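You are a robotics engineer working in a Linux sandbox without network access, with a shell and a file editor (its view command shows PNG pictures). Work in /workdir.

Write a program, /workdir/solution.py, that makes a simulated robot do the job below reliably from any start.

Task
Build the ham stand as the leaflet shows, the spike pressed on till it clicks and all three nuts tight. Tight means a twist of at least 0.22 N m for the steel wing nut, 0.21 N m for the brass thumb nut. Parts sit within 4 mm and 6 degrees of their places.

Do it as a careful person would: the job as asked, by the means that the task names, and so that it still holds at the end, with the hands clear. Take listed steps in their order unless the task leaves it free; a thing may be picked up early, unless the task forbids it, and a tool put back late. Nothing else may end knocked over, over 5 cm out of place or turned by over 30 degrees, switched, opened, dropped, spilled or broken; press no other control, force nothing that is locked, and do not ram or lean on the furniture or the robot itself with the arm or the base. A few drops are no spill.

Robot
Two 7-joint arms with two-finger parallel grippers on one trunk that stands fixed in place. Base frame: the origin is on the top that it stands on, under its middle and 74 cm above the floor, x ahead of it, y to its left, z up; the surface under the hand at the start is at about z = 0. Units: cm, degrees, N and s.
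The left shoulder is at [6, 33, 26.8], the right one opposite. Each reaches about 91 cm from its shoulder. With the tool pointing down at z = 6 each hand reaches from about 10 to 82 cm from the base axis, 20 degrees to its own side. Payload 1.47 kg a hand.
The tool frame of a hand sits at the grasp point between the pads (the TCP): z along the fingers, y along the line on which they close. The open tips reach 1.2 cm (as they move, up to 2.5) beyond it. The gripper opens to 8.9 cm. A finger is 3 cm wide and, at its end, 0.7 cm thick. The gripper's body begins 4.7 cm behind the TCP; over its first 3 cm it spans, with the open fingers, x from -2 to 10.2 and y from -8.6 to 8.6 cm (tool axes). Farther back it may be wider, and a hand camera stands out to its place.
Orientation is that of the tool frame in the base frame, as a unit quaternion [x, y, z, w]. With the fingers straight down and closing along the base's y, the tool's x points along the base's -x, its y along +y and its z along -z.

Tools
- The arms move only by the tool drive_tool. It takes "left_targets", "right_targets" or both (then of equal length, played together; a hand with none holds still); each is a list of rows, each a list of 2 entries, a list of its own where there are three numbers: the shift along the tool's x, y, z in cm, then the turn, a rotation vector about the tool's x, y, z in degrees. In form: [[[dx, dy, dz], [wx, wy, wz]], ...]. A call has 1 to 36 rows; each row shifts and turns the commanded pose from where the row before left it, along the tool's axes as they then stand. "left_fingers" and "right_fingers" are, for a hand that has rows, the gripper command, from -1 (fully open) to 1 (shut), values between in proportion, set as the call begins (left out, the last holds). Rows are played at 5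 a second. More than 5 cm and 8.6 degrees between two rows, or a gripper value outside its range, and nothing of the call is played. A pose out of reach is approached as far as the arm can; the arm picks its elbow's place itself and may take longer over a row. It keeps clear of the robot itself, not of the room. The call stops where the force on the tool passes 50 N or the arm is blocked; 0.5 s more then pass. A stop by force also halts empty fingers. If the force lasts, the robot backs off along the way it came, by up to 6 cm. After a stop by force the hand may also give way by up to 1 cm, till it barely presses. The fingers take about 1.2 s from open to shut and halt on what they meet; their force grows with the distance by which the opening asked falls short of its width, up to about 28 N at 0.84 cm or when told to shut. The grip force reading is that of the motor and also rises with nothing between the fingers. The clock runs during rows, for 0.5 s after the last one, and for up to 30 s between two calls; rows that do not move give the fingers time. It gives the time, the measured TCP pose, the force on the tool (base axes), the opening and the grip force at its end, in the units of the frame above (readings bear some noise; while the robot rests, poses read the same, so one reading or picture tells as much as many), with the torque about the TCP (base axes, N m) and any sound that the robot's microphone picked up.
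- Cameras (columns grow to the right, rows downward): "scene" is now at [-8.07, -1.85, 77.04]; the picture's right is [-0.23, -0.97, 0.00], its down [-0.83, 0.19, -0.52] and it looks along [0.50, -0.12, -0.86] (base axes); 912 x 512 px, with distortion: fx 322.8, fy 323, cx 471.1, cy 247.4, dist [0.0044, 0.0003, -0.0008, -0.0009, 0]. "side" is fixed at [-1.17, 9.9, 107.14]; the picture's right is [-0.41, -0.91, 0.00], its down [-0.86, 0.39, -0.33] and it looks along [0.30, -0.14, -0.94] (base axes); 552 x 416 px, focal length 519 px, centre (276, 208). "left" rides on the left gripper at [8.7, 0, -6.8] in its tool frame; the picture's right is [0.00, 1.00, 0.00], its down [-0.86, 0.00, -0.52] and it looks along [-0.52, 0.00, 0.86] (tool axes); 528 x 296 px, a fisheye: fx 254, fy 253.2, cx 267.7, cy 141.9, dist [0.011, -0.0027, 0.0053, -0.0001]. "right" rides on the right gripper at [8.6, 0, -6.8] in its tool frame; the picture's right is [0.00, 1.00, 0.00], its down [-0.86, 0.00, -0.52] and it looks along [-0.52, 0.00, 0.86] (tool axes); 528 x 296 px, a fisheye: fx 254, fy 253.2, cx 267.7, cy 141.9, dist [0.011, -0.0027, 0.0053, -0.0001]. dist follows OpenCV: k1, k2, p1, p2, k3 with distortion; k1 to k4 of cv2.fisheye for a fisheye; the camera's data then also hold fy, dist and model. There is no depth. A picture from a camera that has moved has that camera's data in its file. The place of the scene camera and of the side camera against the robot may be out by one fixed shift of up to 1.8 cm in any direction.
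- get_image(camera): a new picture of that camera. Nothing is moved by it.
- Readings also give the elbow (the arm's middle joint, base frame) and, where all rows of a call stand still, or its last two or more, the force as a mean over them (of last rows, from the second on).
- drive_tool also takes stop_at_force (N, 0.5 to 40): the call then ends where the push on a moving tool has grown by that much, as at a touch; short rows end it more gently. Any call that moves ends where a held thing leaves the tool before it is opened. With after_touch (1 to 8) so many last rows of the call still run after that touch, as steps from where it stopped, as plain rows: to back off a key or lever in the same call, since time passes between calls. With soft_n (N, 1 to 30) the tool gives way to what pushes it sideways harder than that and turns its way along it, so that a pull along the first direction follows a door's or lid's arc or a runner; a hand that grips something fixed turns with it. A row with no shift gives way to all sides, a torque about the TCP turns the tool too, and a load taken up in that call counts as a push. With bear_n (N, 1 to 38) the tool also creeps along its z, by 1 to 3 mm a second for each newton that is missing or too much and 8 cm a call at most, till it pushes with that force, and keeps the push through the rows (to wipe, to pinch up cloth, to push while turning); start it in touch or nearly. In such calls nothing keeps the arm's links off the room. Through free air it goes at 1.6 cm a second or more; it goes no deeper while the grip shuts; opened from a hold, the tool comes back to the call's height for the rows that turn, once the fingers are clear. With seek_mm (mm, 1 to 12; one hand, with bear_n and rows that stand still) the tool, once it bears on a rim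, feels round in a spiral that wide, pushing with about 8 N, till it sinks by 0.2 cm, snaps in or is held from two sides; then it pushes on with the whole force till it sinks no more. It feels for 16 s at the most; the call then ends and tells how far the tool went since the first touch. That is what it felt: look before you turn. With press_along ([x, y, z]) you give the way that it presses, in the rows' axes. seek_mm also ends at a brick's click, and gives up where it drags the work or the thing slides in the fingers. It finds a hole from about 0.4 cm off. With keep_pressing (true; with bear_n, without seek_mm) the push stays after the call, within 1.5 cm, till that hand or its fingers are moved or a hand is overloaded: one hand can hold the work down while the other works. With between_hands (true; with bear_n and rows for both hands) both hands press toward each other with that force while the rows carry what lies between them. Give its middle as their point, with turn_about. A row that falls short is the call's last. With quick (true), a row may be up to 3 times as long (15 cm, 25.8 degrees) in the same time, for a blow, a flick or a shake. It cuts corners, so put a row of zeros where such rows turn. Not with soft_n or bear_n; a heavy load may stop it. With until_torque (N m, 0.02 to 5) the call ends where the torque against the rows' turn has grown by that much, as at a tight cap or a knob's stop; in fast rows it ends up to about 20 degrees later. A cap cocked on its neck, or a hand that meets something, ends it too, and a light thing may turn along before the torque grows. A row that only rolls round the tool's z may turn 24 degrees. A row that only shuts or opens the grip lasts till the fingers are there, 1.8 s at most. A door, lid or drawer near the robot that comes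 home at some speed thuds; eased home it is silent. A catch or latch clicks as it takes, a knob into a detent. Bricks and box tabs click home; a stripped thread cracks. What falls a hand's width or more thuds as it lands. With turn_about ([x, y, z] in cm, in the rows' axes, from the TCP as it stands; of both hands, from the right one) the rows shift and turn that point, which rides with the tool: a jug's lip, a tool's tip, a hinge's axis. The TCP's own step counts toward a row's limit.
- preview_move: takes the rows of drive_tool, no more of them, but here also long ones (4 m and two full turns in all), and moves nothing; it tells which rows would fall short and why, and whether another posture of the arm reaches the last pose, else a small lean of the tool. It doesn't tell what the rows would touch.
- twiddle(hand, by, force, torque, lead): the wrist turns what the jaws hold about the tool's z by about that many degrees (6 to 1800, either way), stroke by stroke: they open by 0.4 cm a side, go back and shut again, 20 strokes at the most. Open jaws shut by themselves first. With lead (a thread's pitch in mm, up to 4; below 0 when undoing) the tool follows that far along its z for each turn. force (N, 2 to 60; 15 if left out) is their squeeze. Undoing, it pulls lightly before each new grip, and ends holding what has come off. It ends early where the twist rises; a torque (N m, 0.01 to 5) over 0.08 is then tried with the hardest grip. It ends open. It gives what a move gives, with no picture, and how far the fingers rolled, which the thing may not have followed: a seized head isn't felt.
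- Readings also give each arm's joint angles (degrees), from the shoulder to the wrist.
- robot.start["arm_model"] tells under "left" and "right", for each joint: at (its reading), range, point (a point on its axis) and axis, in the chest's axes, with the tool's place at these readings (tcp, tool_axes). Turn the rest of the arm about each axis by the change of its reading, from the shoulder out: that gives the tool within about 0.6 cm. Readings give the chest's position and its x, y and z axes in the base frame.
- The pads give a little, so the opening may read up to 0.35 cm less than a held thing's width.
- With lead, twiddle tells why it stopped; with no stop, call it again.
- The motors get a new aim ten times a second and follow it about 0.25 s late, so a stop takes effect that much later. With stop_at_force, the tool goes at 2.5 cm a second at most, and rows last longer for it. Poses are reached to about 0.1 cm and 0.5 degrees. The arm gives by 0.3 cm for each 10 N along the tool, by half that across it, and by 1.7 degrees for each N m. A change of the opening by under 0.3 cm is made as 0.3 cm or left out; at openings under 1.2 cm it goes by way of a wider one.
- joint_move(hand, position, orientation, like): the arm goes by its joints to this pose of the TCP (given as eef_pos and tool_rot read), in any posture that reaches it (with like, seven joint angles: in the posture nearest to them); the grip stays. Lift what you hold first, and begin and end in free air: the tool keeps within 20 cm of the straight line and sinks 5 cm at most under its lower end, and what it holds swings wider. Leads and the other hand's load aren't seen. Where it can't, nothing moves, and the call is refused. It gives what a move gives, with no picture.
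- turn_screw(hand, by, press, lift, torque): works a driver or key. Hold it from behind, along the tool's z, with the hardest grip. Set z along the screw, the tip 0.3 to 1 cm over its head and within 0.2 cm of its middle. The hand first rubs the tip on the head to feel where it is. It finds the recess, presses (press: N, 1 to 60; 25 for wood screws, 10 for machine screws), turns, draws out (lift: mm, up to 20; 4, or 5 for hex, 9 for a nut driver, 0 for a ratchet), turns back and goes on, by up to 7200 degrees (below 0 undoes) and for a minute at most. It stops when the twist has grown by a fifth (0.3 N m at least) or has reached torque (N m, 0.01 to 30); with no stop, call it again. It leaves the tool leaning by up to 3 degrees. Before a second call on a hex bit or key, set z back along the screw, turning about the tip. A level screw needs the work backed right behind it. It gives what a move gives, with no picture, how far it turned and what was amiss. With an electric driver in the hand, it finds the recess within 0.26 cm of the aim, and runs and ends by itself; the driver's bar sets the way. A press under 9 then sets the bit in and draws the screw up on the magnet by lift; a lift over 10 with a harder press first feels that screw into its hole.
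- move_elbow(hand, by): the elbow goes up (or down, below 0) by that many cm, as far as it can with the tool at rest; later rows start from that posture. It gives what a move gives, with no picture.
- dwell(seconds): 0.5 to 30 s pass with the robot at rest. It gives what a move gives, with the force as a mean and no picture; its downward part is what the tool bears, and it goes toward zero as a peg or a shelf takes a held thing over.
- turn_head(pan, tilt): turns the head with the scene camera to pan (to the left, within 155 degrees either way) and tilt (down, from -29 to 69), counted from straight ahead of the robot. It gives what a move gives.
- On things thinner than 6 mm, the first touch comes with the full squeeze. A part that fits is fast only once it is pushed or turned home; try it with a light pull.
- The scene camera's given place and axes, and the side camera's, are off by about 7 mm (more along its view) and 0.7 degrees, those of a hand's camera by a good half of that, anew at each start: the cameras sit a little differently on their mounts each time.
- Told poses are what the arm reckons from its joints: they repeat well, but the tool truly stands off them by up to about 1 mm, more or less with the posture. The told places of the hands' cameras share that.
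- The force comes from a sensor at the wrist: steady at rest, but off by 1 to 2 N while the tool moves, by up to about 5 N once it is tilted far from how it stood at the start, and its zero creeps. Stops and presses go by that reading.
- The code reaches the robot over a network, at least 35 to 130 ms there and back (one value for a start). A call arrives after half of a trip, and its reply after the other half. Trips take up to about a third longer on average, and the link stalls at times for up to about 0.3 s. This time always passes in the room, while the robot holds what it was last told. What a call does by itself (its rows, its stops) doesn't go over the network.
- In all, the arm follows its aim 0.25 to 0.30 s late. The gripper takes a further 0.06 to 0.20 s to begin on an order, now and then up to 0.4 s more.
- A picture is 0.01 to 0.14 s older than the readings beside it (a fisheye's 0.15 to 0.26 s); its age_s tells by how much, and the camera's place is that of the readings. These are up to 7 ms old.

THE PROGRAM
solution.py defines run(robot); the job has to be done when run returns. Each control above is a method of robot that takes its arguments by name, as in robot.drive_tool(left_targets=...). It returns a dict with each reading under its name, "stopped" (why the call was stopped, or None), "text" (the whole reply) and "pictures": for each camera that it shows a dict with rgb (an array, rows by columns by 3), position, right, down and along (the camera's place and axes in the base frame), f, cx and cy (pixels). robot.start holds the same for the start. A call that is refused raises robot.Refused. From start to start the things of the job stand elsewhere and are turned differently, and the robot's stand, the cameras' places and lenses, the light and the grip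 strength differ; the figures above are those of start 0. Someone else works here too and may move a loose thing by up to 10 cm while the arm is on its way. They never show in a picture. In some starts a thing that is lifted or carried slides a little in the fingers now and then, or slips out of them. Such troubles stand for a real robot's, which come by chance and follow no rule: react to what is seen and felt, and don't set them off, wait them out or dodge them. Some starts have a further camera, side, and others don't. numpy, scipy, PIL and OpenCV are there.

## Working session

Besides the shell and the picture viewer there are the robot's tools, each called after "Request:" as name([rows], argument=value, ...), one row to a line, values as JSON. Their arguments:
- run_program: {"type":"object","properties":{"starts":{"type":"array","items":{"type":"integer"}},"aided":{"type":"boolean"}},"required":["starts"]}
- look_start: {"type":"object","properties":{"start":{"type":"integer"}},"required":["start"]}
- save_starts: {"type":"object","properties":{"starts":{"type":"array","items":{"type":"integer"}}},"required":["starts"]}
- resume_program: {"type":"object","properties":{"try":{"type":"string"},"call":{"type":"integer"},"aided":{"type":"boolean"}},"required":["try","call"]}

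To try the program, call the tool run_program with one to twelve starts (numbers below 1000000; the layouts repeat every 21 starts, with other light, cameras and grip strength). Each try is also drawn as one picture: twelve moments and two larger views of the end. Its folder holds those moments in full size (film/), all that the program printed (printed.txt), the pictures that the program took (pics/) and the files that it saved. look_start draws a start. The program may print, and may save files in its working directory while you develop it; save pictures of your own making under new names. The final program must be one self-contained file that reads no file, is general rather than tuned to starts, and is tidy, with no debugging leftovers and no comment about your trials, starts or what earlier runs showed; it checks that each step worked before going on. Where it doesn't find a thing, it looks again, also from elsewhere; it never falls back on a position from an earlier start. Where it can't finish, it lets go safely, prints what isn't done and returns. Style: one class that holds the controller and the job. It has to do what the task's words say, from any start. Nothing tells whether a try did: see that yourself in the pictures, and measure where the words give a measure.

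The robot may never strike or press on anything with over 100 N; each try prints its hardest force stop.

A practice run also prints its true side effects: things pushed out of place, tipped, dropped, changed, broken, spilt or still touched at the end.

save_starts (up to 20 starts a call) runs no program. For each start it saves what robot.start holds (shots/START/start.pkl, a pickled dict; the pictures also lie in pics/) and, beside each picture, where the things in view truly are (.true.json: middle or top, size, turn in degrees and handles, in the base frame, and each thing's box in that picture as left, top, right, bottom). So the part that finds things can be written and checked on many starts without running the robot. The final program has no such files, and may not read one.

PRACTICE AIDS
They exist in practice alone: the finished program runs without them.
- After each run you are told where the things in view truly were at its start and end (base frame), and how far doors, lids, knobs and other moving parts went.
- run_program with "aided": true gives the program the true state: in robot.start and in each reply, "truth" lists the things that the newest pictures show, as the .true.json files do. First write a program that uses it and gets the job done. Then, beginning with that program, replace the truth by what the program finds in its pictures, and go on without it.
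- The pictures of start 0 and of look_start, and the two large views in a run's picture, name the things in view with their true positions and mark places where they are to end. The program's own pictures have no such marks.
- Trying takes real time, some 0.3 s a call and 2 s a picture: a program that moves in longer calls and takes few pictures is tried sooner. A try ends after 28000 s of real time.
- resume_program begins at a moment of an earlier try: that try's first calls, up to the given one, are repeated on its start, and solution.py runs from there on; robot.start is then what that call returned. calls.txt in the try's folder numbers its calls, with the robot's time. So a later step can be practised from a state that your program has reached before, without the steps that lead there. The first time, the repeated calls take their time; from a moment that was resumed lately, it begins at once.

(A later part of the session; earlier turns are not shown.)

```bash
cd /workdir && ls && ls src dev runs && cat src/a_geom.py src/b_robot.py
```

```text
dev
pics
runs
shots
solution.py
src
start0
tmp
dev:
base.py
carve.py
e1.py
e2.py
e3.py
e4.py
head_tmp.py
meas.py
mont.py
rect.py

runs:
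003_start0
004_start0
005_start0
006_start0
006_start8

src:
a_geom.py
b_robot.py
d_arm.py
"""Builds the ham stand with two arms. Lengths are in cm, angles in degrees, forces in N."""
from types import SimpleNamespace as Record

import cv2
import numpy as np
from scipy.spatial import ConvexHull
from scipy.spatial.transform import Rotation

X, Y, Z = np.eye(3)


def unit(vectors):
    vectors = np.asarray(vectors, float)
    return vectors / (np.linalg.norm(vectors, axis=-1, keepdims=True) + 1e-12)


def pose(at=(0, 0, 0), axes=None):
    matrix = np.eye(4)
    matrix[:3, 3] = at
    if axes is not None:
        matrix[:3, :3] = axes
    return matrix


def shift(x=0.0, y=0.0, z=0.0):
    return pose((x, y, z))


def turn(axis, degrees):
    return pose(axes=Rotation.from_rotvec(unit(axis) * degrees, degrees=True).as_matrix())


def inverse(matrix):
    return np.linalg.inv(matrix)


def carry(matrix, points):
    """Points of a frame, expressed in the frame that the pose (or each of many) is given in."""
    return points @ np.swapaxes(matrix[..., :3, :3], -1, -2) + matrix[..., None, :3, 3]


def turn_between(first, second):
    """Rotation vector from one pose to another, in the first one's axes."""
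    return Rotation.from_matrix(first[:3, :3].T @ second[:3, :3]).as_rotvec(degrees=True)


def gap_between(first, second):
    """Distance and angle between two poses."""
    return (np.linalg.norm(first[:3, 3] - second[:3, 3]),
            np.linalg.norm(turn_between(first, second)))


def nudged(matrix, step):
    """The pose shifted by step[:3] and turned about its own origin by step[3:] (radians)."""
    return pose(matrix[:3, 3] + step[:3],
                Rotation.from_rotvec(step[3:]).as_matrix() @ matrix[:3, :3])


def solid(corners, colour=None):
    """A convex body: its corners, its face planes, and its edges with the faces beside them."""
    corners = np.array(corners, float).reshape(-1, 3)
    hull = ConvexHull(corners)
    edges = []
    for face, others in enumerate(hull.neighbors):
        for k, other in enumerate(others):
            first, second = hull.equations[face, :3], hull.equations[other, :3]
            if other > face and first @ second < 0.9999:
                start, end = corners[np.delete(hull.simplices[face], k)]
                edges.append((start, end, first, second))
    return Record(corners=corners[hull.vertices], edges=edges, colour=colour,
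                  planes=np.unique(hull.equations.round(5), axis=0))


def box(xs, ys, zs, colour=None):
    return solid([(x, y, z) for x in xs for y in ys for z in zs], colour)


def slab(outline, axis, ends, colour=None):
    """A flat outline, drawn out along the axis with this index."""
    return solid([np.insert(np.array(point, float), axis, end)
                  for point in outline for end in ends], colour)


def circle(radius, z, x=0.0, y=0.0, sides=24):
    angles = np.arange(sides) * 2 * np.pi / sides
    return np.c_[x + radius * np.cos(angles), y + radius * np.sin(angles), np.full(sides, z)]


def lathe(profile, colour=None, x=0.0, y=0.0, sides=24):
    return solid([circle(radius, z, x, y, sides) for radius, z in profile], colour)


def rectangle(x, length, width, z, bevel=0.0):
    a, b = length / 2, width / 2
    quarter = [(a, b)]
    if bevel:
        quarter = [(a - bevel + bevel * np.cos(t), b - bevel + bevel * np.sin(t))
                   for t in np.linspace(0, np.pi / 2, 4)]
    half = quarter + [(-u, v) for u, v in quarter[::-1]]
    return np.array([(x + u, v, z) for u, v in half + [(-u, -v) for u, v in half]])


def depth_in(body, points):
    """How deep points lie in a convex body; negative outside, and then at most their distance."""
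    return -(points @ body.planes[:, :3].T + body.planes[:, 3]).max(axis=-1)


def shape(solids, rims=(), spacing=0.2):
    """A thing's model: convex bodies, and points along their edges and along the rims of holes.

    A rim is a closed line and the normal of the face that it lies in.
    """
    lines = [(*edge, body) for body in solids for edge in body.edges]
    for points, normal in rims:
        lines += [(a, b, normal, normal, None) for a, b in zip(points, np.roll(points, 1, axis=0))]
    rows = []
    for start, end, first, second, body in lines:
        count = max(1, round(np.linalg.norm(end - start) / spacing))
        points = start + np.outer((np.arange(count) + 0.5) / count, end - start)
        keep = np.ones(count, bool)
        for face, other in ((first, second), (second, first)) if body else ():
            beyond = points + 0.04 * unit(other - face * (face @ other)) - 0.01 * face
            for neighbour in solids:
                if neighbour is not body:
                    keep &= depth_in(neighbour, beyond) < 0
        sharp = body is None or first @ second < 0.8
        rows += [np.r_[point, unit(end - start), first, second, sharp] for point in points[keep]]
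    rows = np.array(rows)
    corners = np.vstack([body.corners for body in solids])
    middle = (corners.min(axis=0) + corners.max(axis=0)) / 2
    _, sparse = np.unique(np.floor(rows[:, :3] / 0.6), axis=0, return_index=True)
    return Record(solids=solids, corners=corners, middle=middle, points=rows[:, :3],
                  probes=rows[sparse, :3],
                  tangents=rows[:, 3:6], normals=rows[:, 6:12].reshape(-1, 2, 3),
                  sharp=rows[:, 12] > 0, radius=np.linalg.norm(corners - middle, axis=1).max())


HANDS = ("left", "right")
DOWN = turn(Y, 180)
OPEN = 8.89
STILL = [[0, 0, 0], [0, 0, 0]]
EYE = np.array([8.65, 0.0, -6.8])
EYE_TILT = 31.0

# Balls (link, x, y, z, radius) round the right arm as it points straight up, from its shoulder.
ARM_BALLS = np.array([
    (0, 0, 0, -24, 6.3), (0, -7, 0, -24, 3.5), (0, 0, 0, -17, 5.0), (1, 0, 0, -11, 5.0),
    (1, 0, 0, -5.5, 5.0), (1, 0, 0, 0, 5.4), (2, 0, 7.5, 0, 5.0), (2, 0, 7.5, 6, 5.0),
    (2, 0, 6, 11, 5.2), (2, 0, 1, 11, 5.4), (2, 0, 0, 17, 5.0), (3, 1, 0, 22, 5.0),
    (3, 5.25, 0, 29.3, 5.4), (4, 5.25, -6.5, 29.3, 4.8), (4, 1.5, -6.5, 34, 4.8),
    (4, -2.5, -4.5, 39, 4.8), (4, -2.5, 0, 40, 4.8), (4, -2.5, 0, 46, 4.6),
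    (5, -2.5, -1, 51, 4.6), (5, -2.5, -5.5, 55, 4.0), (5, -2.5, -7, 59.5, 3.6),
    (5, -2.5, -6.5, 63.6, 4.0), (6, -2.5, 0, 63.6, 4.6), (6, -8.5, 0, 64.5, 5.0),
    (6, -10.1, 0, 70, 4.4)])
# Balls (x, y, z, radius) round the gripper in the tool frame, and round the trunk.
HAND_BALLS = np.array([
    (0, 0, -14.5, 4.6), (0, 2, -10.5, 3.9), (0, -2, -10.5, 3.9), (0, 2.6, -6.5, 3.3),
    (0, -2.6, -6.5, 3.3), (-4.2, 0, -10.2, 3.0), (5.5, 0, -11, 1.6), (9.5, 0, -8.5, 2.4)])
TRUNK_BALLS = np.array([(0, 0, 3, 6.0)] + [(0, 0, z, 4.5) for z in range(8, 76, 5)], float)


def fingertip(width):
    """How far the tips reach beyond the TCP: the fingers swing on links."""
    return np.sqrt(5.5 ** 2 - (width / 2 - 0.9) ** 2) - 3.0


def fingers(width):
    tip, inner = fingertip(width), width / 2
    bodies = []
    for side in (1, -1):
        knuckle = [(1.6, inner + 0.1, tip - 4.1), (1.6, inner + 1.6, tip - 3.9),
                   (0.9, 5.1 + 0.4 * width, tip - 6.0), (0.9, 5.1 + 0.4 * width, tip - 8.0),
                   (1.6, inner * 0.6 + 0.4, -4.9)]
        bodies += [box((-1.6, 1.6), (side * inner, side * (inner + 0.7)), (tip - 4.1, tip)),
                   box((-1.3, 1.3), (side * (inner + 0.7), side * (inner + 1.35)),
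                       (tip - 4.1, tip - 1.25)),
                   solid([(s * x, side * y, z) for x, y, z in knuckle for s in (1, -1)])]
    return bodies


def gripper(width):
    housing = [(a * x, b * y, z) for x, y, z in ((2.9, 5.1, -4.7), (3.9, 4.7, -15.5))
               for a in (1, -1) for b in (1, -1)]
    camera = [(7.7, -7.9), (10.2, -6.5), (11.5, -8.7), (9.0, -10.2)]
    stalk = [(3.5, -11.6), (8.2, -8.7), (8.8, -9.8), (3.5, -13.0)]
    return shape(fingers(width) + [solid(housing), box((-6.1, -3), (-2.1, 2.1), (-12, -8.3)),
                                   slab(camera, 1, (-1.6, 1.6)), slab(stalk, 1, (-0.6, 0.6))],
                 spacing=0.7)
```

```bash
cd /workdir && cat dev/head_tmp.py src/d_arm.py dev/e4.py
```

```text
class Setback(Exception):
    pass
class HamStand:
    def __init__(self, robot):
        self.robot=robot; self.readings=dict(robot.start); self.settled=True; self.things=[]; self.grippers={}; self.parking=False
        self.arms={h:self.read_arm(h) for h in HANDS}
    # ------------------------------------------------------------------ readings

    def call(self, control, **arguments):
        reply = getattr(self.robot, control)(**arguments)
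        self.readings.update(reply)
        self.settled = control == "dwell"
        return reply

    def tool(self, hand):
        return pose(self.readings[hand + "_eef_pos"],
                    Rotation.from_quat(self.readings[hand + "_tool_rot"]).as_matrix())

    def joints(self, hand):
        return np.array(self.readings[hand + "_joint angles"], float)

    def width(self, hand):
        return self.readings[hand + "_width"]

    def force(self, hand):
        return np.array(self.readings[hand + "_ft_force"], float)

    def rest(self, seconds=0.5):
        return self.call("dwell", seconds=seconds)

    # ---------------------------------------------------------------- kinematics

    def read_arm(self, hand):
        """The arm's joint axes, tool and collision balls with all joints at zero."""
        model = self.robot.start["arm_model"][hand]
        chain = pose(self.readings["chest position"], np.array(self.readings["chest axes"]).T)
        points, axes = [], []
        for angle, point, axis in zip(model["at"], np.array(model["point"]), model["axis"]):
            points.append(carry(chain, point[None])[0])
            axes.append(chain[:3, :3] @ unit(axis))
            chain = chain @ pose(point) @ turn(axis, -angle) @ pose(-point)
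        tool = chain @ pose(model["tcp"], np.array(model["tool_axes"]).T)
        mirror = (1, 1 if hand == "right" else -1, 1)
        return Record(points=np.array(points), axes=np.array(axes), tool=tool,
                      limits=np.array(model["range"]).T, shoulder=points[0],
                      link=np.r_[ARM_BALLS[:, 0], [7] * len(HAND_BALLS)].astype(int),
                      balls=np.vstack([points[0] + ARM_BALLS[:, 1:4] * mirror,
                                       carry(tool, HAND_BALLS[:, :3])]),
                      radii=np.r_[ARM_BALLS[:, 4], HAND_BALLS[:, 3]])

    def links(self, hand, joints):
        """For each row of joint angles, how the base and the seven links are moved."""
        arm = self.arms[hand]
        joints = np.radians(np.atleast_2d(joints))
        frames = np.tile(np.eye(4), (8, len(joints), 1, 1))
        for k, (point, axis) in enumerate(zip(arm.points, arm.axes)):
            step = frames[0].copy()
            step[:, :3, :3] = Rotation.from_rotvec(joints[:, k, None] * axis).as_matrix()
            step[:, :3, 3] = point - step[:, :3, :3] @ point
            frames[k + 1] = frames[k] @ step
        return frames

    def tool_at(self, hand, joints):
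        return self.links(hand, joints)[7] @ self.arms[hand].tool

    def balls(self, hand, joints):
        arm = self.arms[hand]
        frames = self.links(hand, joints)[arm.link]
        return np.einsum("bnij,bj->nbi", frames[..., :3, :], np.c_[arm.balls, arm.link * 0 + 1])

    def solve(self, hand, goals, seeds, rounds=25):
        """Joint angles for tool poses, with each seed's third joint kept; NaN where it fails."""
        arm, free = self.arms[hand], [0, 1, 3, 4, 5, 6]
        joints = np.array(seeds, float)
        busy = np.arange(len(joints))
        for _ in range(rounds):
            frames = self.links(hand, joints[busy])
            tools = frames[7] @ arm.tool
            twist = goals[busy, :3, :3] @ tools[:, :3, :3].transpose(0, 2, 1)
            error = np.c_[(goals[busy, :3, 3] - tools[:, :3, 3]) / 30,
                          Rotation.from_matrix(twist).as_rotvec()]
            axes = np.einsum("knij,kj->nki", frames[free][..., :3, :3], arm.axes[free])
            points = np.einsum("knij,kj->nki", frames[free][..., :3, :],
                               np.c_[arm.points[free], np.ones(6)])
            slopes = np.dstack([np.cross(axes, tools[:, None, :3, 3] - points) / 30, axes])
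            step = np.linalg.solve(slopes @ slopes.transpose(0, 2, 1) + 1e-3 * np.eye(6),
                                   slopes @ error[..., None])[..., 0]
            step /= np.maximum(1, np.abs(step).max(axis=1, keepdims=True) / 0.5)
            joints[np.ix_(busy, free)] += np.degrees(step)
            busy = busy[np.linalg.norm(error, axis=1) > 1e-3]
            if not len(busy):
                break
        joints[busy] = np.nan
        middle = arm.limits.mean(axis=0)
        return (joints - middle + 180) % 360 - 180 + middle

    def seeds(self, hand, goals, swivel):
        """Elbow-up postures that point at the goals."""
        arm = self.arms[hand]
        towards = goals[:, :3, 3] - 22 * goals[:, :3, 2] - arm.shoulder
        heading = np.degrees(np.arctan2(towards[:, 1], towards[:, 0])) * arm.axes[0, 2]
        seeds = np.tile([0, 5, swivel, 110, 0, 65, 0.0], (len(goals), 1))
        seeds[:, 0] = heading - swivel
        twist = self.tool_at(hand, seeds)[:, :3, :3].transpose(0, 2, 1) @ goals[:, :3, :3]
        roll = np.arctan2(twist[:, 1, 0] - twist[:, 0, 1], twist[:, 0, 0] + twist[:, 1, 1])
        seeds[:, 6] = np.degrees(roll) * np.sign(arm.axes[6] @ arm.tool[:3, 2])
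        return seeds

    # ----------------------------------------------------------------- clearance

    def own_room(self, hand, joints):
        """Least distance of the arm from itself, the trunk and the other arm's column."""
        arm, other = self.arms[hand], self.arms[self.other(hand)]
        balls = self.balls(hand, joints)
        inner, outer = arm.link <= 2, arm.link >= 5
        gaps = (np.linalg.norm(balls[:, inner, None] - balls[:, None, outer], axis=3)
                - arm.radii[inner, None] - arm.radii[outer])
        column = other.link <= 1
        fixed = np.vstack([TRUNK_BALLS, np.c_[other.balls[column], other.radii[column]]])
        return np.minimum(gaps.min(axis=(1, 2)), self.ball_gap(balls, arm.radii, fixed))

    @staticmethod
    def ball_gap(balls, radii, others):
        distances = np.linalg.norm(balls[:, :, None] - others[:, :3], axis=3)
        return (distances - radii[:, None] - others[:, 3]).min(axis=(1, 2))

    def arms_gap(self, hand, joints, other_joints):
        """Least distance between the two arms, with room for the other's fingers."""
        other = self.other(hand)
        others = np.vstack([np.c_[self.balls(other, other_joints)[0], self.arms[other].radii],
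                            np.r_[self.tool_at(other, other_joints)[0, :3, 3], 6.0]])
        balls = np.hstack([self.balls(hand, joints), self.tool_at(hand, joints)[:, None, :3, 3]])
        return self.ball_gap(balls, np.r_[self.arms[hand].radii, 3.0], others)

    def obstacles(self, but=()):
        return [thing for thing in self.things if thing.pose is not None
                and thing.hand is None and not any(thing is skipped for skipped in but)]

    def arm_room(self, hand, joints, but=()):
        """Least distance of the arm's links from the table and the things on it."""
        arm = self.arms[hand]
        moving = (arm.link > 1) & (arm.link < 7)
        balls, radii = self.balls(hand, joints)[:, moving], arm.radii[moving]
        gaps = balls[..., 2] - radii
        for thing in self.obstacles(but):
            local = carry(inverse(thing.pose), balls)
            near = np.linalg.norm(local - thing.shape.middle, axis=2) < thing.shape.radius + 12
            depth = np.max([depth_in(body, local[near]) for body in thing.shape.solids], axis=0)
            gaps[near] = np.minimum(gaps[near], -depth - (radii * near)[near])
        return gaps.min(axis=1)

    def room(self, model, poses, things, enough=4.0):
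        """Least distance of a model, at each of its poses, from the things."""
        gaps = np.full(len(poses), float(enough))
        for thing in things:
            local = inverse(thing.pose) @ poses
            middles = carry(local, model.middle[None])[:, 0]
            near = np.flatnonzero(np.linalg.norm(middles - thing.shape.middle, axis=1)
                                  < model.radius + thing.shape.radius + enough)
            for moved, still, frames in ((model, thing.shape, local[near]),
                                         (thing.shape, model, inverse(local[near]))):
                points = carry(frames, moved.probes)
                low, high = still.corners.min(axis=0), still.corners.max(axis=0)
                row, column = np.nonzero(((points > low - enough) & (points < high + enough))
                                         .all(axis=2))
                depth = np.max([depth_in(body, points[row, column]) for body in still.solids],
                               axis=0)
                np.minimum.at(gaps, near[row], -depth)
        return gaps

    @staticmethod
    def height(model, poses):
        """Least distance of a model, at each of its poses, from the table."""
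        return carry(poses, model.corners)[..., 2].min(axis=-1)

    def postures(self, hand, courses, but=(), spare_roll=12.0):
        """For each course of tool poses, the best posture at its first pose and what it costs.

        The cost is infinite where the arm cannot follow the course.
        """
        courses = np.asarray(courses)
        low, high = self.arms[hand].limits
        spare = np.array([15, 12, 15, 8, 15, 12, spare_roll])
        best, costs = np.zeros((len(courses), 7)), np.full(len(courses), np.inf)
        for swivel in (0, 30, -30, 60, -60):
            rows = np.flatnonzero(costs > 1 + abs(swivel) / 60)
            if not len(rows):
                break
            joints = self.seeds(hand, courses[rows, 0], swivel)
            cost = np.zeros(len(rows))
            for k in range(courses.shape[1]):
                solved = self.solve(hand, courses[rows, k], joints)
                good = ((solved > low + spare) & (solved < high - spare)).all(axis=1)
                if k:
                    good &= (np.abs(solved - joints) < 75).all(axis=1)
                first = (first if k else solved)[good]
                rows, joints, cost = rows[good], solved[good], cost[good]
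                if not len(rows):
                    break
                room = np.minimum(self.own_room(hand, joints), self.arm_room(hand, joints, but))
                slack = (np.minimum(joints - low, high - joints) - spare).min(axis=1)
                cost = np.maximum(cost, np.where(room < 1.0, np.inf, np.clip(5 - room, 0, 4) * 0.7
                                                 + np.clip(25 - slack, 0, 25) / 12))
            cost += abs(swivel) / 60
            better = cost < costs[rows]
            best[rows[better]], costs[rows[better]] = first[better], cost[better]
        return best, costs

    # -------------------------------------------------------------------- motion

    @staticmethod
    def other(hand):
        return HANDS[1 - HANDS.index(hand)]

    def load(self, hand):
        return next((thing for thing in self.things if thing.hand == hand), None)

    def hand_shape(self, width):
        width = round(width * 5) / 5
        if width not in self.grippers:
            self.grippers[width] = gripper(width)
        return self.grippers[width]

    def way_room(self, hand, start, end):
        """Least distance from anything along the straight way between two postures.

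        Near its ends the way may be as tight as the ends themselves are.
        """
        count = int(np.abs(end - start).max() / 2) + 2
        way = np.linspace(start, end, count)
        tools, things, load = self.tool_at(hand, way), self.obstacles(), self.load(hand)
        model = self.hand_shape(self.width(hand))
        gaps = [self.own_room(hand, way) + 1.5, self.arm_room(hand, way),
                self.arms_gap(hand, way, self.joints(self.other(hand))) + 1,
                self.room(model, tools, things), self.height(model, tools)]
        if load:
            gaps += [self.room(load.shape, tools @ load.grip, things),
                     self.height(load.shape, tools @ load.grip)]
        gaps = np.array(gaps)
        ease = np.clip(1 - np.abs(way - way[[0, -1], None]).max(axis=2) / 12, 0, 1)
        return (gaps + np.clip(3.2 - gaps[:, [0, -1]], 0, None) @ ease).min()

    def raised(self, hand, joints):
        """The posture itself, and postures with the tool lifted and, higher up, made upright."""
        tool = self.tool_at(hand, joints)[0]
        lean = np.cross(tool[:3, 2], -Z)
        upright = pose(tool[:3, 3], turn(lean + 1e-9, np.degrees(np.arccos(
            np.clip(-tool[2, 2], -1, 1))))[:3, :3] @ tool[:3, :3])
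        inward = unit((self.arms[hand].shoulder - tool[:3, 3]) * (1, 1, 0))
        goals = [pose(back * inward + Z * max(level - tool[2, 3], 0)) @ start
                 for start in (tool, upright) for level in (20, 34, 42, 52) for back in (0, 12, -8)]
        solved = self.solve(hand, np.array(goals), np.tile(joints, (len(goals), 1)))
        low, high = self.arms[hand].limits
        good = ((solved > low + 3) & (solved < high - 3) & (np.abs(solved - joints) < 90))
        return np.unique(np.vstack([joints, solved[good.all(axis=1)]]).round(1), axis=0)

    def route(self, hand, goal):
        """The shortest clear chain of postures to the goal, by way of lifted ones if need be."""
        start = self.joints(hand)
        known = {}

        def clear(a, b):
            key = (*a, *b)
            if key not in known:
                known[key] = np.abs(a - b).max() < 0.2 or self.way_room(hand, a, b) > 3.0
            return known[key]

        chains = [[start, a, b, goal] for a in self.raised(hand, start)
                  for b in self.raised(hand, goal)]
        chains.sort(key=lambda chain: np.abs(np.diff(chain, axis=0)).max(axis=1).sum()
                    + 0.2 * np.abs(np.diff(chain, axis=0)).sum())
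        for _, a, b, _ in chains:
            if clear(start, a) and clear(b, goal) and clear(a, b):
                return [a, b, goal]
        return None

    def travel(self, hand, goal):
        """Takes the arm to a posture by its joints, the other arm giving way."""
        self.make_way(hand, goal)
        route = self.route(hand, goal)
        if route is None:
            raise Setback(f"no clear way for the {hand} arm")
        for end in route:
            start = self.joints(hand)
            change = np.abs(end - start)
            if change.max() < 0.5:
                continue
            legs = int(max(change[:6].max() / 70, change[6] / 170)) + 1
            for joints in np.linspace(start, end, legs + 1)[1:]:
                tool = self.tool_at(hand, joints)[0]
                try:
                    reply = self.call("joint_move", hand=hand, position=tool[:3, 3].tolist(),
                                      orientation=Rotation.from_matrix(tool[:3, :3]).as_quat()
                                      .tolist(), like=joints.tolist())
                except self.robot.Refused as refusal:
                    raise Setback(f"the {hand} arm cannot go there: {refusal}")
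                if reply["stopped"]:
                    raise Setback(f"the {hand} arm was stopped: {reply['stopped']}")

    def make_way(self, hand, goal):
        """Parks the other arm, turned away, if it stands near the way to this posture."""
        other = self.other(hand)
        way = np.linspace(self.joints(hand), goal, 12)
        now = self.joints(other)
        if self.parking or self.arms_gap(hand, way, now).min() > 9:
            return
        parks = [np.array([heading, -25, 0, 100, 0, 105, np.clip(now[6], -90, 90)])
                 for heading in (-70, -40, -100, -10)]
        park = max(parks, key=lambda joints: min(self.arms_gap(hand, way, joints).min(), 12))
        self.parking = True
        try:
            self.travel(other, park)
        finally:
            self.parking = False

    def move(self, hand, goal, step=3.0, **options):
        """Drives the tool straight to a pose; tells whether the call was stopped."""
        start = self.tool(hand)
        distance, angle = gap_between(start, goal)
        count = int(max(distance / step, angle / 8)) + 1
        spin = turn_between(start, goal) / count
        rows, axes = [], start[:3, :3]
        for _ in range(count):
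            rows.append([(axes.T @ (goal[:3, 3] - start[:3, 3]) / count).tolist(), spin.tolist()])
            axes = axes @ Rotation.from_rotvec(spin, degrees=True).as_matrix()
        for first in range(0, count, 36):
            reply = self.call("drive_tool", **{hand + "_targets": rows[first:first + 36]},
                              **options)
            if reply["stopped"]:
                return True
        return False

    def set_opening(self, hand, width):
        command = float(np.clip(1 - 2 * width / OPEN, -1, 1))
        self.call("drive_tool", **{hand + "_targets": [STILL], hand + "_fingers": command})

    def snap(self,cam,name):
        if not self.settled: self.rest()
        r=self.robot.get_image(camera=cam); p=r['pictures'][cam]
        pickle.dump((p,{k:v for k,v in self.readings.items() if k!='pictures'},r.get('truth')),open(name+'.pkl','wb'))
    def goto(self,hand,T,name=None):
        q,c=self.postures(hand,[[T]])
        if not np.isfinite(c[0]): print('unreachable',name); return False
        try: self.travel(hand,q[0])
        except Setback as e: print(name,e); return False
        print(name,'cost',c[0].round(2),q[0].round(0),'dq',np.abs(self.joints(hand)-q[0]).max().round(1),'err',np.round(gap_between(self.tool(hand),T),2),self.readings['time'])
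        if name: self.snap(hand,name)
        return True
import pickle
np.set_printoptions(precision=3, suppress=True, linewidth=160)
def eyepose(eye,heading,tilt):
    """camera side towards heading; tilt = how far the view leans outwards from straight down"""
    R=turn(Z,heading+180)@turn(Y,EYE_TILT+tilt)@DOWN
    return pose(eye)@R@pose(-EYE)
def run(robot):
    j=HamStand(robot)
    pickle.dump({k:v for k,v in robot.start.items() if k!='pictures'},open('start.pkl','wb'))
    for h in HANDS:
        T=j.tool(h); j.move(h,shift(z=max(0,40-T[2,3]))@T)
    for h in HANDS:
        s=1 if h=='left' else -1; b=j.arms[h].shoulder*(1,1,0)
        for k,(az,r,tilt) in enumerate([(-62,34,-12),(-22,58,0),(0,34,-12),(22,58,0),(62,34,-12)]):
            d=turn(Z,az*s)[:3,0]
            j.goto(h,eyepose(b+d*r+Z*46,az*s,tilt),f'sv_{h}{k}')
```

```bash
cd /workdir && cat dev/meas.py dev/rect.py dev/mont.py
```

```text
import sys,pickle,glob; sys.path.insert(0,'/workdir/dev')
exec(open('/workdir/src/a_geom.py').read())
from scipy.ndimage import map_coordinates
from scipy.optimize import least_squares
np.set_printoptions(precision=3, suppress=True, linewidth=160)
def mkview(f):
    p=pickle.load(open(f,'rb'))[0]
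    C=np.c_[p['right'],p['down'],p['along']]; U,_,V=np.linalg.svd(C); C=U@V
    return Record(told=pose(p['position'],C),p=p,img=p['rgb'].astype(np.float32),name=f)
def lens(p,Yc):
    r=np.hypot(Yc[...,0],Yc[...,1])+1e-9; t=np.arctan2(r,Yc[...,2]); k=p['dist']
    s=t*(1+k[0]*t**2+k[1]*t**4+k[2]*t**6+k[3]*t**8)/r
    return np.stack([p['f']*Yc[...,0]*s+p['cx'],p['fy']*Yc[...,1]*s+p['cy']],-1)
def campose(v,cal): return v.told@nudged(np.eye(4),cal)
def proj(v,E,P): return lens(v.p,(P-E[:3,3])@E[:3,:3])
def blocked(eye,P,body):
    a=body.planes[:,:3]@eye+body.planes[:,3]; b=P@body.planes[:,:3].T+body.planes[:,3]+0.02; a=a+0.02
    d=a-b; t=a/np.where(abs(d)<1e-9,1e-9,d)
    enter=np.where(d>0,t,0).max(1); leave=np.where(d<=0,t,1).min(1)
    return (np.maximum(enter,0)<np.minimum(leave,1))&~((a>0)&(b>0)).any(1)
def fingermask(v):
    g=v.p['rgb'].max(2); m=np.zeros(g.shape,np.uint8)
    cv2.fillPoly(m,[np.array([[100,296],[135,185],[172,183],[185,240],[160,296]]),np.array([[450,296],[400,183],[365,183],[350,240],[370,296]])],1)
    return m>0
def match(v,E,sh,T,W):
    eye=carry(inverse(T),E[None,:3,3])[0]; ray=unit(eye-sh.points); fr=(sh.normals*ray[:,None]).sum(2)
    vis=(fr.max(1)>0.02)&(sh.sharp|(fr.min(1)<0.02))
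    for b in sh.solids: vis&=~blocked(eye,sh.points,b)
    P=carry(T,sh.points); u=proj(v,E,P); t=unit(proj(v,E,P+0.01*sh.tangents@T[:3,:3].T)-u); n=np.c_[-t[:,1],t[:,0]]
    vis&=(u[:,0]>8)&(u[:,0]<520)&(u[:,1]>6)&(u[:,1]<290)&(np.hypot(u[:,0]-267,u[:,1]-142)<270)
    idx=np.flatnonzero(vis); idx=idx[~fingermask(v)[u[idx,1].astype(int),u[idx,0].astype(int)]]
    u,t,n=u[idx],t[idx],n[idx]
    if not len(idx): return idx,u,n,np.zeros(0)
    s=np.arange(-W-1.5,W+1.51,0.5); q=(u[:,None]+s[None,:,None]*n[:,None]).astype(np.float32)
    pr=sum(cv2.remap(v.img,q[...,0]+np.float32(k*t[:,:1]),q[...,1]+np.float32(k*t[:,1:]),cv2.INTER_CUBIC) for k in (-.8,0,.8))/3
    g=np.linalg.norm(pr[:,3:]-pr[:,:-3],axis=2)/1.5; s=(s[3:]+s[:-3])/2
    pk=(g[:,1:-1]>=g[:,:-2])&(g[:,1:-1]>g[:,2:]); sc=np.where(pk,g[:,1:-1]*np.exp(-.5*(s[1:-1]/(W*.6))**2),0); k=sc.argmax(1)+1; r=np.arange(len(k))
    a,b,c=g[r,k-1],g[r,k],g[r,k+1]; d=s[k]+.25*(a-c)/np.minimum(a-2*b+c,-1e-6)
    w=np.clip((b-3)/20,0,1)*(sc.max(1)>0)
    return idx,u+d[:,None]*n,n,w
def solve(views,mk,dims,T,cal,free=(0,1,5),fcal=False,fd=(),Ws=(8,5,3,2,2),jit=0.0,name=''):
    dims=dict(dims); cal=np.array(cal,float); nv=len(views); J=np.zeros((nv,3))
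    for W in Ws:
        sh=mk(dims); M=[match(v,shift(*J[i])@campose(v,cal),sh,T,W) for i,v in enumerate(views)]
        D=[]
        from scipy.spatial import cKDTree
        for k in fd:
            s2=mk({**dims,k:dims[k]+0.002}); key=lambda s:np.c_[s.points,s.normals.sum(1)*.3]
            dd,j=cKDTree(key(s2)).query(key(sh)); dv=(s2.points[j]-sh.points)/0.002; dv[dd>0.01]=0; D.append(dv)
        def un(x):
            st=np.zeros(6); st[list(free)]=x[:len(free)]; x=x[len(free):]
            c=cal+(x[:6] if fcal else 0); x=x[6*fcal:]
            return nudged(T,st),c,x[:len(fd)],J+(x[len(fd):].reshape(-1,3) if jit else 0)
        def res(x,split=False):
            T2,c,dd,j=un(x); P=carry(T2,sh.points+sum((a*b for a,b in zip(dd,D)),0))
            R=[((proj(v,shift(*j[i])@campose(v,c),P[m[0]])-m[1])*m[2]).sum(1) for i,(v,m) in enumerate(zip(views,M))]
            if split: return R
            r=np.concatenate(R); w=np.concatenate([m[3] for m in M]); sg=W*.2
            return np.r_[np.sqrt(w)*np.sign(r)*np.sqrt(np.log1p((r/sg)**2))*sg/0.6,j.ravel()/jit if jit else [],dd/0.3]
        x=least_squares(res,np.zeros(len(free)+6*fcal+len(fd)+(3*nv if jit else 0)),x_scale=0.01,max_nfev=15).x
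        R=res(x,True); T,cal,dd,J=un(x)
        for k,a in zip(fd,dd): dims[k]+=a
    print(name,'pos',T[:3,3],'rot',Rotation.from_matrix(T[:3,:3]).as_euler('ZYX',degrees=True),'mad',np.array([np.median(abs(r[m[3]>.5])) if (m[3]>.5).any() else -1 for r,m in zip(R,M)]))
    if fcal: print(' cal',cal[:3],np.degrees(cal[3:]))
    if jit: print(' jit',J.T)
    if fd: print(' ',{k:round(float(dims[k]),3) for k in fd})
    return T,cal,dims,J
def overlay(v,E,sh,T,size=450):
    idx,u,n,w=match(v,E,sh,T,2); q=proj(v,E,carry(T,sh.points[idx])); lo=q.min(0)-6; hi=q.max(0)+6; s=size/(hi-lo).max()
    im=cv2.warpAffine(v.p['rgb'][:,:,::-1].copy(),np.array([[s,0,-lo[0]*s],[0,s,-lo[1]*s]]),(size,size),flags=cv2.INTER_CUBIC)
    im=((im/255.)**.7*255).astype(np.uint8)
    for a in (q-lo)*s: cv2.circle(im,(int(round(a[0])),int(round(a[1]))),1,(0,255,0),-1)
    return im[::-1,::-1]
def board(d):
    return shape([box((-21,21),(-7.5,7.5),(0,d['h']))],[(rectangle(d['rx'],d['rl'],d['rw'],d['h']),Z),(rectangle(d['mx'],d['ml'],d['mw'],d['h']),Z),(rectangle(d['mx']-d['so'],d['sl'],d['sw'],d['h']),Z),(rectangle(d['mx']+d['so'],d['sl'],d['sw'],d['h']),Z)],0.3)
BD=dict(h=3,rx=-1,rl=8.8,rw=5.6,mx=12.4,ml=2.9,mw=6.9,so=4.25,sl=4.1,sw=1.7)
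import numpy as np, cv2, pickle
from scipy.spatial.transform import Rotation as Rot
def Rz(a): return Rot.from_euler('z',a,degrees=True).as_matrix()
def load(f): return pickle.load(open(f,'rb'))[0]
def proj(p,X,cal=None):
    C=np.c_[p['right'],p['down'],p['along']]; o=p['position']
    if cal is not None: o=o+C@cal[:3]; C=C@Rot.from_rotvec(cal[3:]).as_matrix()
    Y=(X-o)@C; r=np.hypot(Y[...,0],Y[...,1])+1e-9; t=np.arctan2(r,Y[...,2]); k=p['dist']
    s=t*(1+k[0]*t**2+k[1]*t**4+k[2]*t**6+k[3]*t**8)/r
    return np.stack([p['f']*Y[...,0]*s+p['cx'],p['fy']*Y[...,1]*s+p['cy']],-1)
def rect(p,o,u,v,ur,vr,sc=60,cal=None,gain=1,grid=True,gamma=1):
    a=np.arange(ur[0]*sc,ur[1]*sc)/sc; b=np.arange(vr[1]*sc,vr[0]*sc,-1)/sc
    X=np.array(o)+a[None,:,None]*np.array(u)+b[:,None,None]*np.array(v)
    q=proj(p,X,cal).astype(np.float32)
    im=cv2.remap(p['rgb'][:,:,::-1].copy(),q[...,0],q[...,1],cv2.INTER_CUBIC)
    im=np.clip((im/255.)**gamma*255*gain,0,255).astype(np.uint8)
    if grid:
        ov=im.copy()
        for k in range(int(np.ceil(ur[0])),int(ur[1])+1):
            x=int((k-ur[0])*sc); cv2.line(ov,(x,0),(x,im.shape[0]),(0,255,255) if k else (0,0,255),1); cv2.putText(im,str(k),(x+2,12),0,0.4,(0,255,255))
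        for k in range(int(np.ceil(vr[0])),int(vr[1])+1):
            y=int((vr[1]-k)*sc); cv2.line(ov,(0,y),(im.shape[1],y),(0,255,255) if k else (0,0,255),1); cv2.putText(im,str(k),(2,y-2),0,0.4,(0,255,255))
        im=cv2.addWeighted(im,.7,ov,.3,0)
    return im
def tile(rows,out):
    def hs(r):
        H=max(i.shape[0] for i in r); return np.hstack([np.pad(i,((0,H-i.shape[0]),(0,4),(0,0))) for i in r])
    R=[hs(r) for r in rows]; W=max(i.shape[1] for i in R)
    cv2.imwrite(out,np.vstack([np.pad(i,((0,4),(0,W-i.shape[1]),(0,0))) for i in R]))
import sys,cv2,numpy as np,os
def mont(files,out,cols=2,sc=1.8,flip=True):
    ims=[]
    for f in files:
        im=cv2.imread(f)
        if flip and im.shape[1]==528: im=im[::-1,::-1]
        im=cv2.resize(im,None,fx=sc,fy=sc,interpolation=cv2.INTER_CUBIC)
        cv2.putText(im,os.path.basename(f),(5,20),0,0.6,(0,255,255),2); ims.append(im)
    H=max(i.shape[0] for i in ims);W=max(i.shape[1] for i in ims)
    ims=[np.pad(i,((0,H-i.shape[0]),(0,W-i.shape[1]),(0,0))) for i in ims]
    while len(ims)%cols: ims.append(np.zeros_like(ims[0]))
    cv2.imwrite(out,np.vstack([np.hstack(ims[i:i+cols]) for i in range(0,len(ims),cols)]))
if __name__=='__main__':
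    mont(sys.argv[4:],sys.argv[1],int(sys.argv[2]),float(sys.argv[3]))
```

```bash
cd /workdir && ls runs/006_start0/pics runs/006_start8/pics && python3 dev/mont.py tmp/m.png 3 1.2 runs/006_start0/pics/*.png
```

```text
runs/006_start0/pics:
000_left.json
000_left.png
000_right.json
000_right.png
000_scene.json
000_scene.png
000_side.json
000_side.png
007_left.json
007_left.png
014_left.json
014_left.png
019_left.json
019_left.png
023_left.json
023_left.png
026_left.json
026_left.png
032_right.json
032_right.png
037_right.json
037_right.png
042_right.json
042_right.png
045_right.json
045_right.png
049_right.json
049_right.png

runs/006_start8/pics:
000_left.json
000_left.png
000_right.json
000_right.png
000_scene.json
000_scene.png
000_side.json
000_side.png
012_left.json
012_left.png
017_left.json
017_left.png
022_left.json
022_left.png
025_left.json
025_left.png
029_left.json
029_left.png
035_right.json
035_right.png
040_right.json
040_right.png
045_right.json
045_right.png
048_right.json
048_right.png
052_right.json
052_right.png
```

View /workdir/start0/pics/000_scene.png

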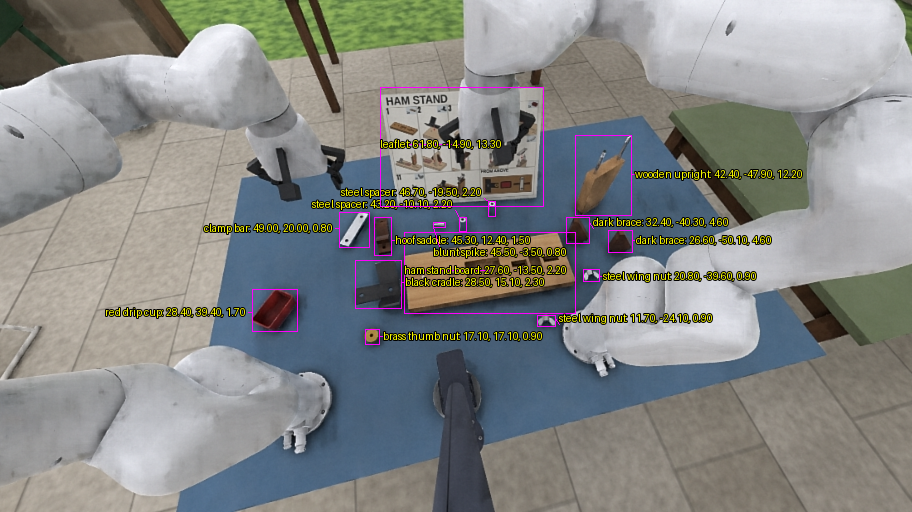

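```bash
cd /workdir && python3 dev/mont.py tmp/m.png 3 1.2 $(ls runs/006_start0/pics/*.png | grep -v 000_) && python3 dev/mont.py tmp/m2.png 3 1.2 $(ls runs/006_start8/pics/*.png | grep -v 000_)
```

```text
(no output)
```

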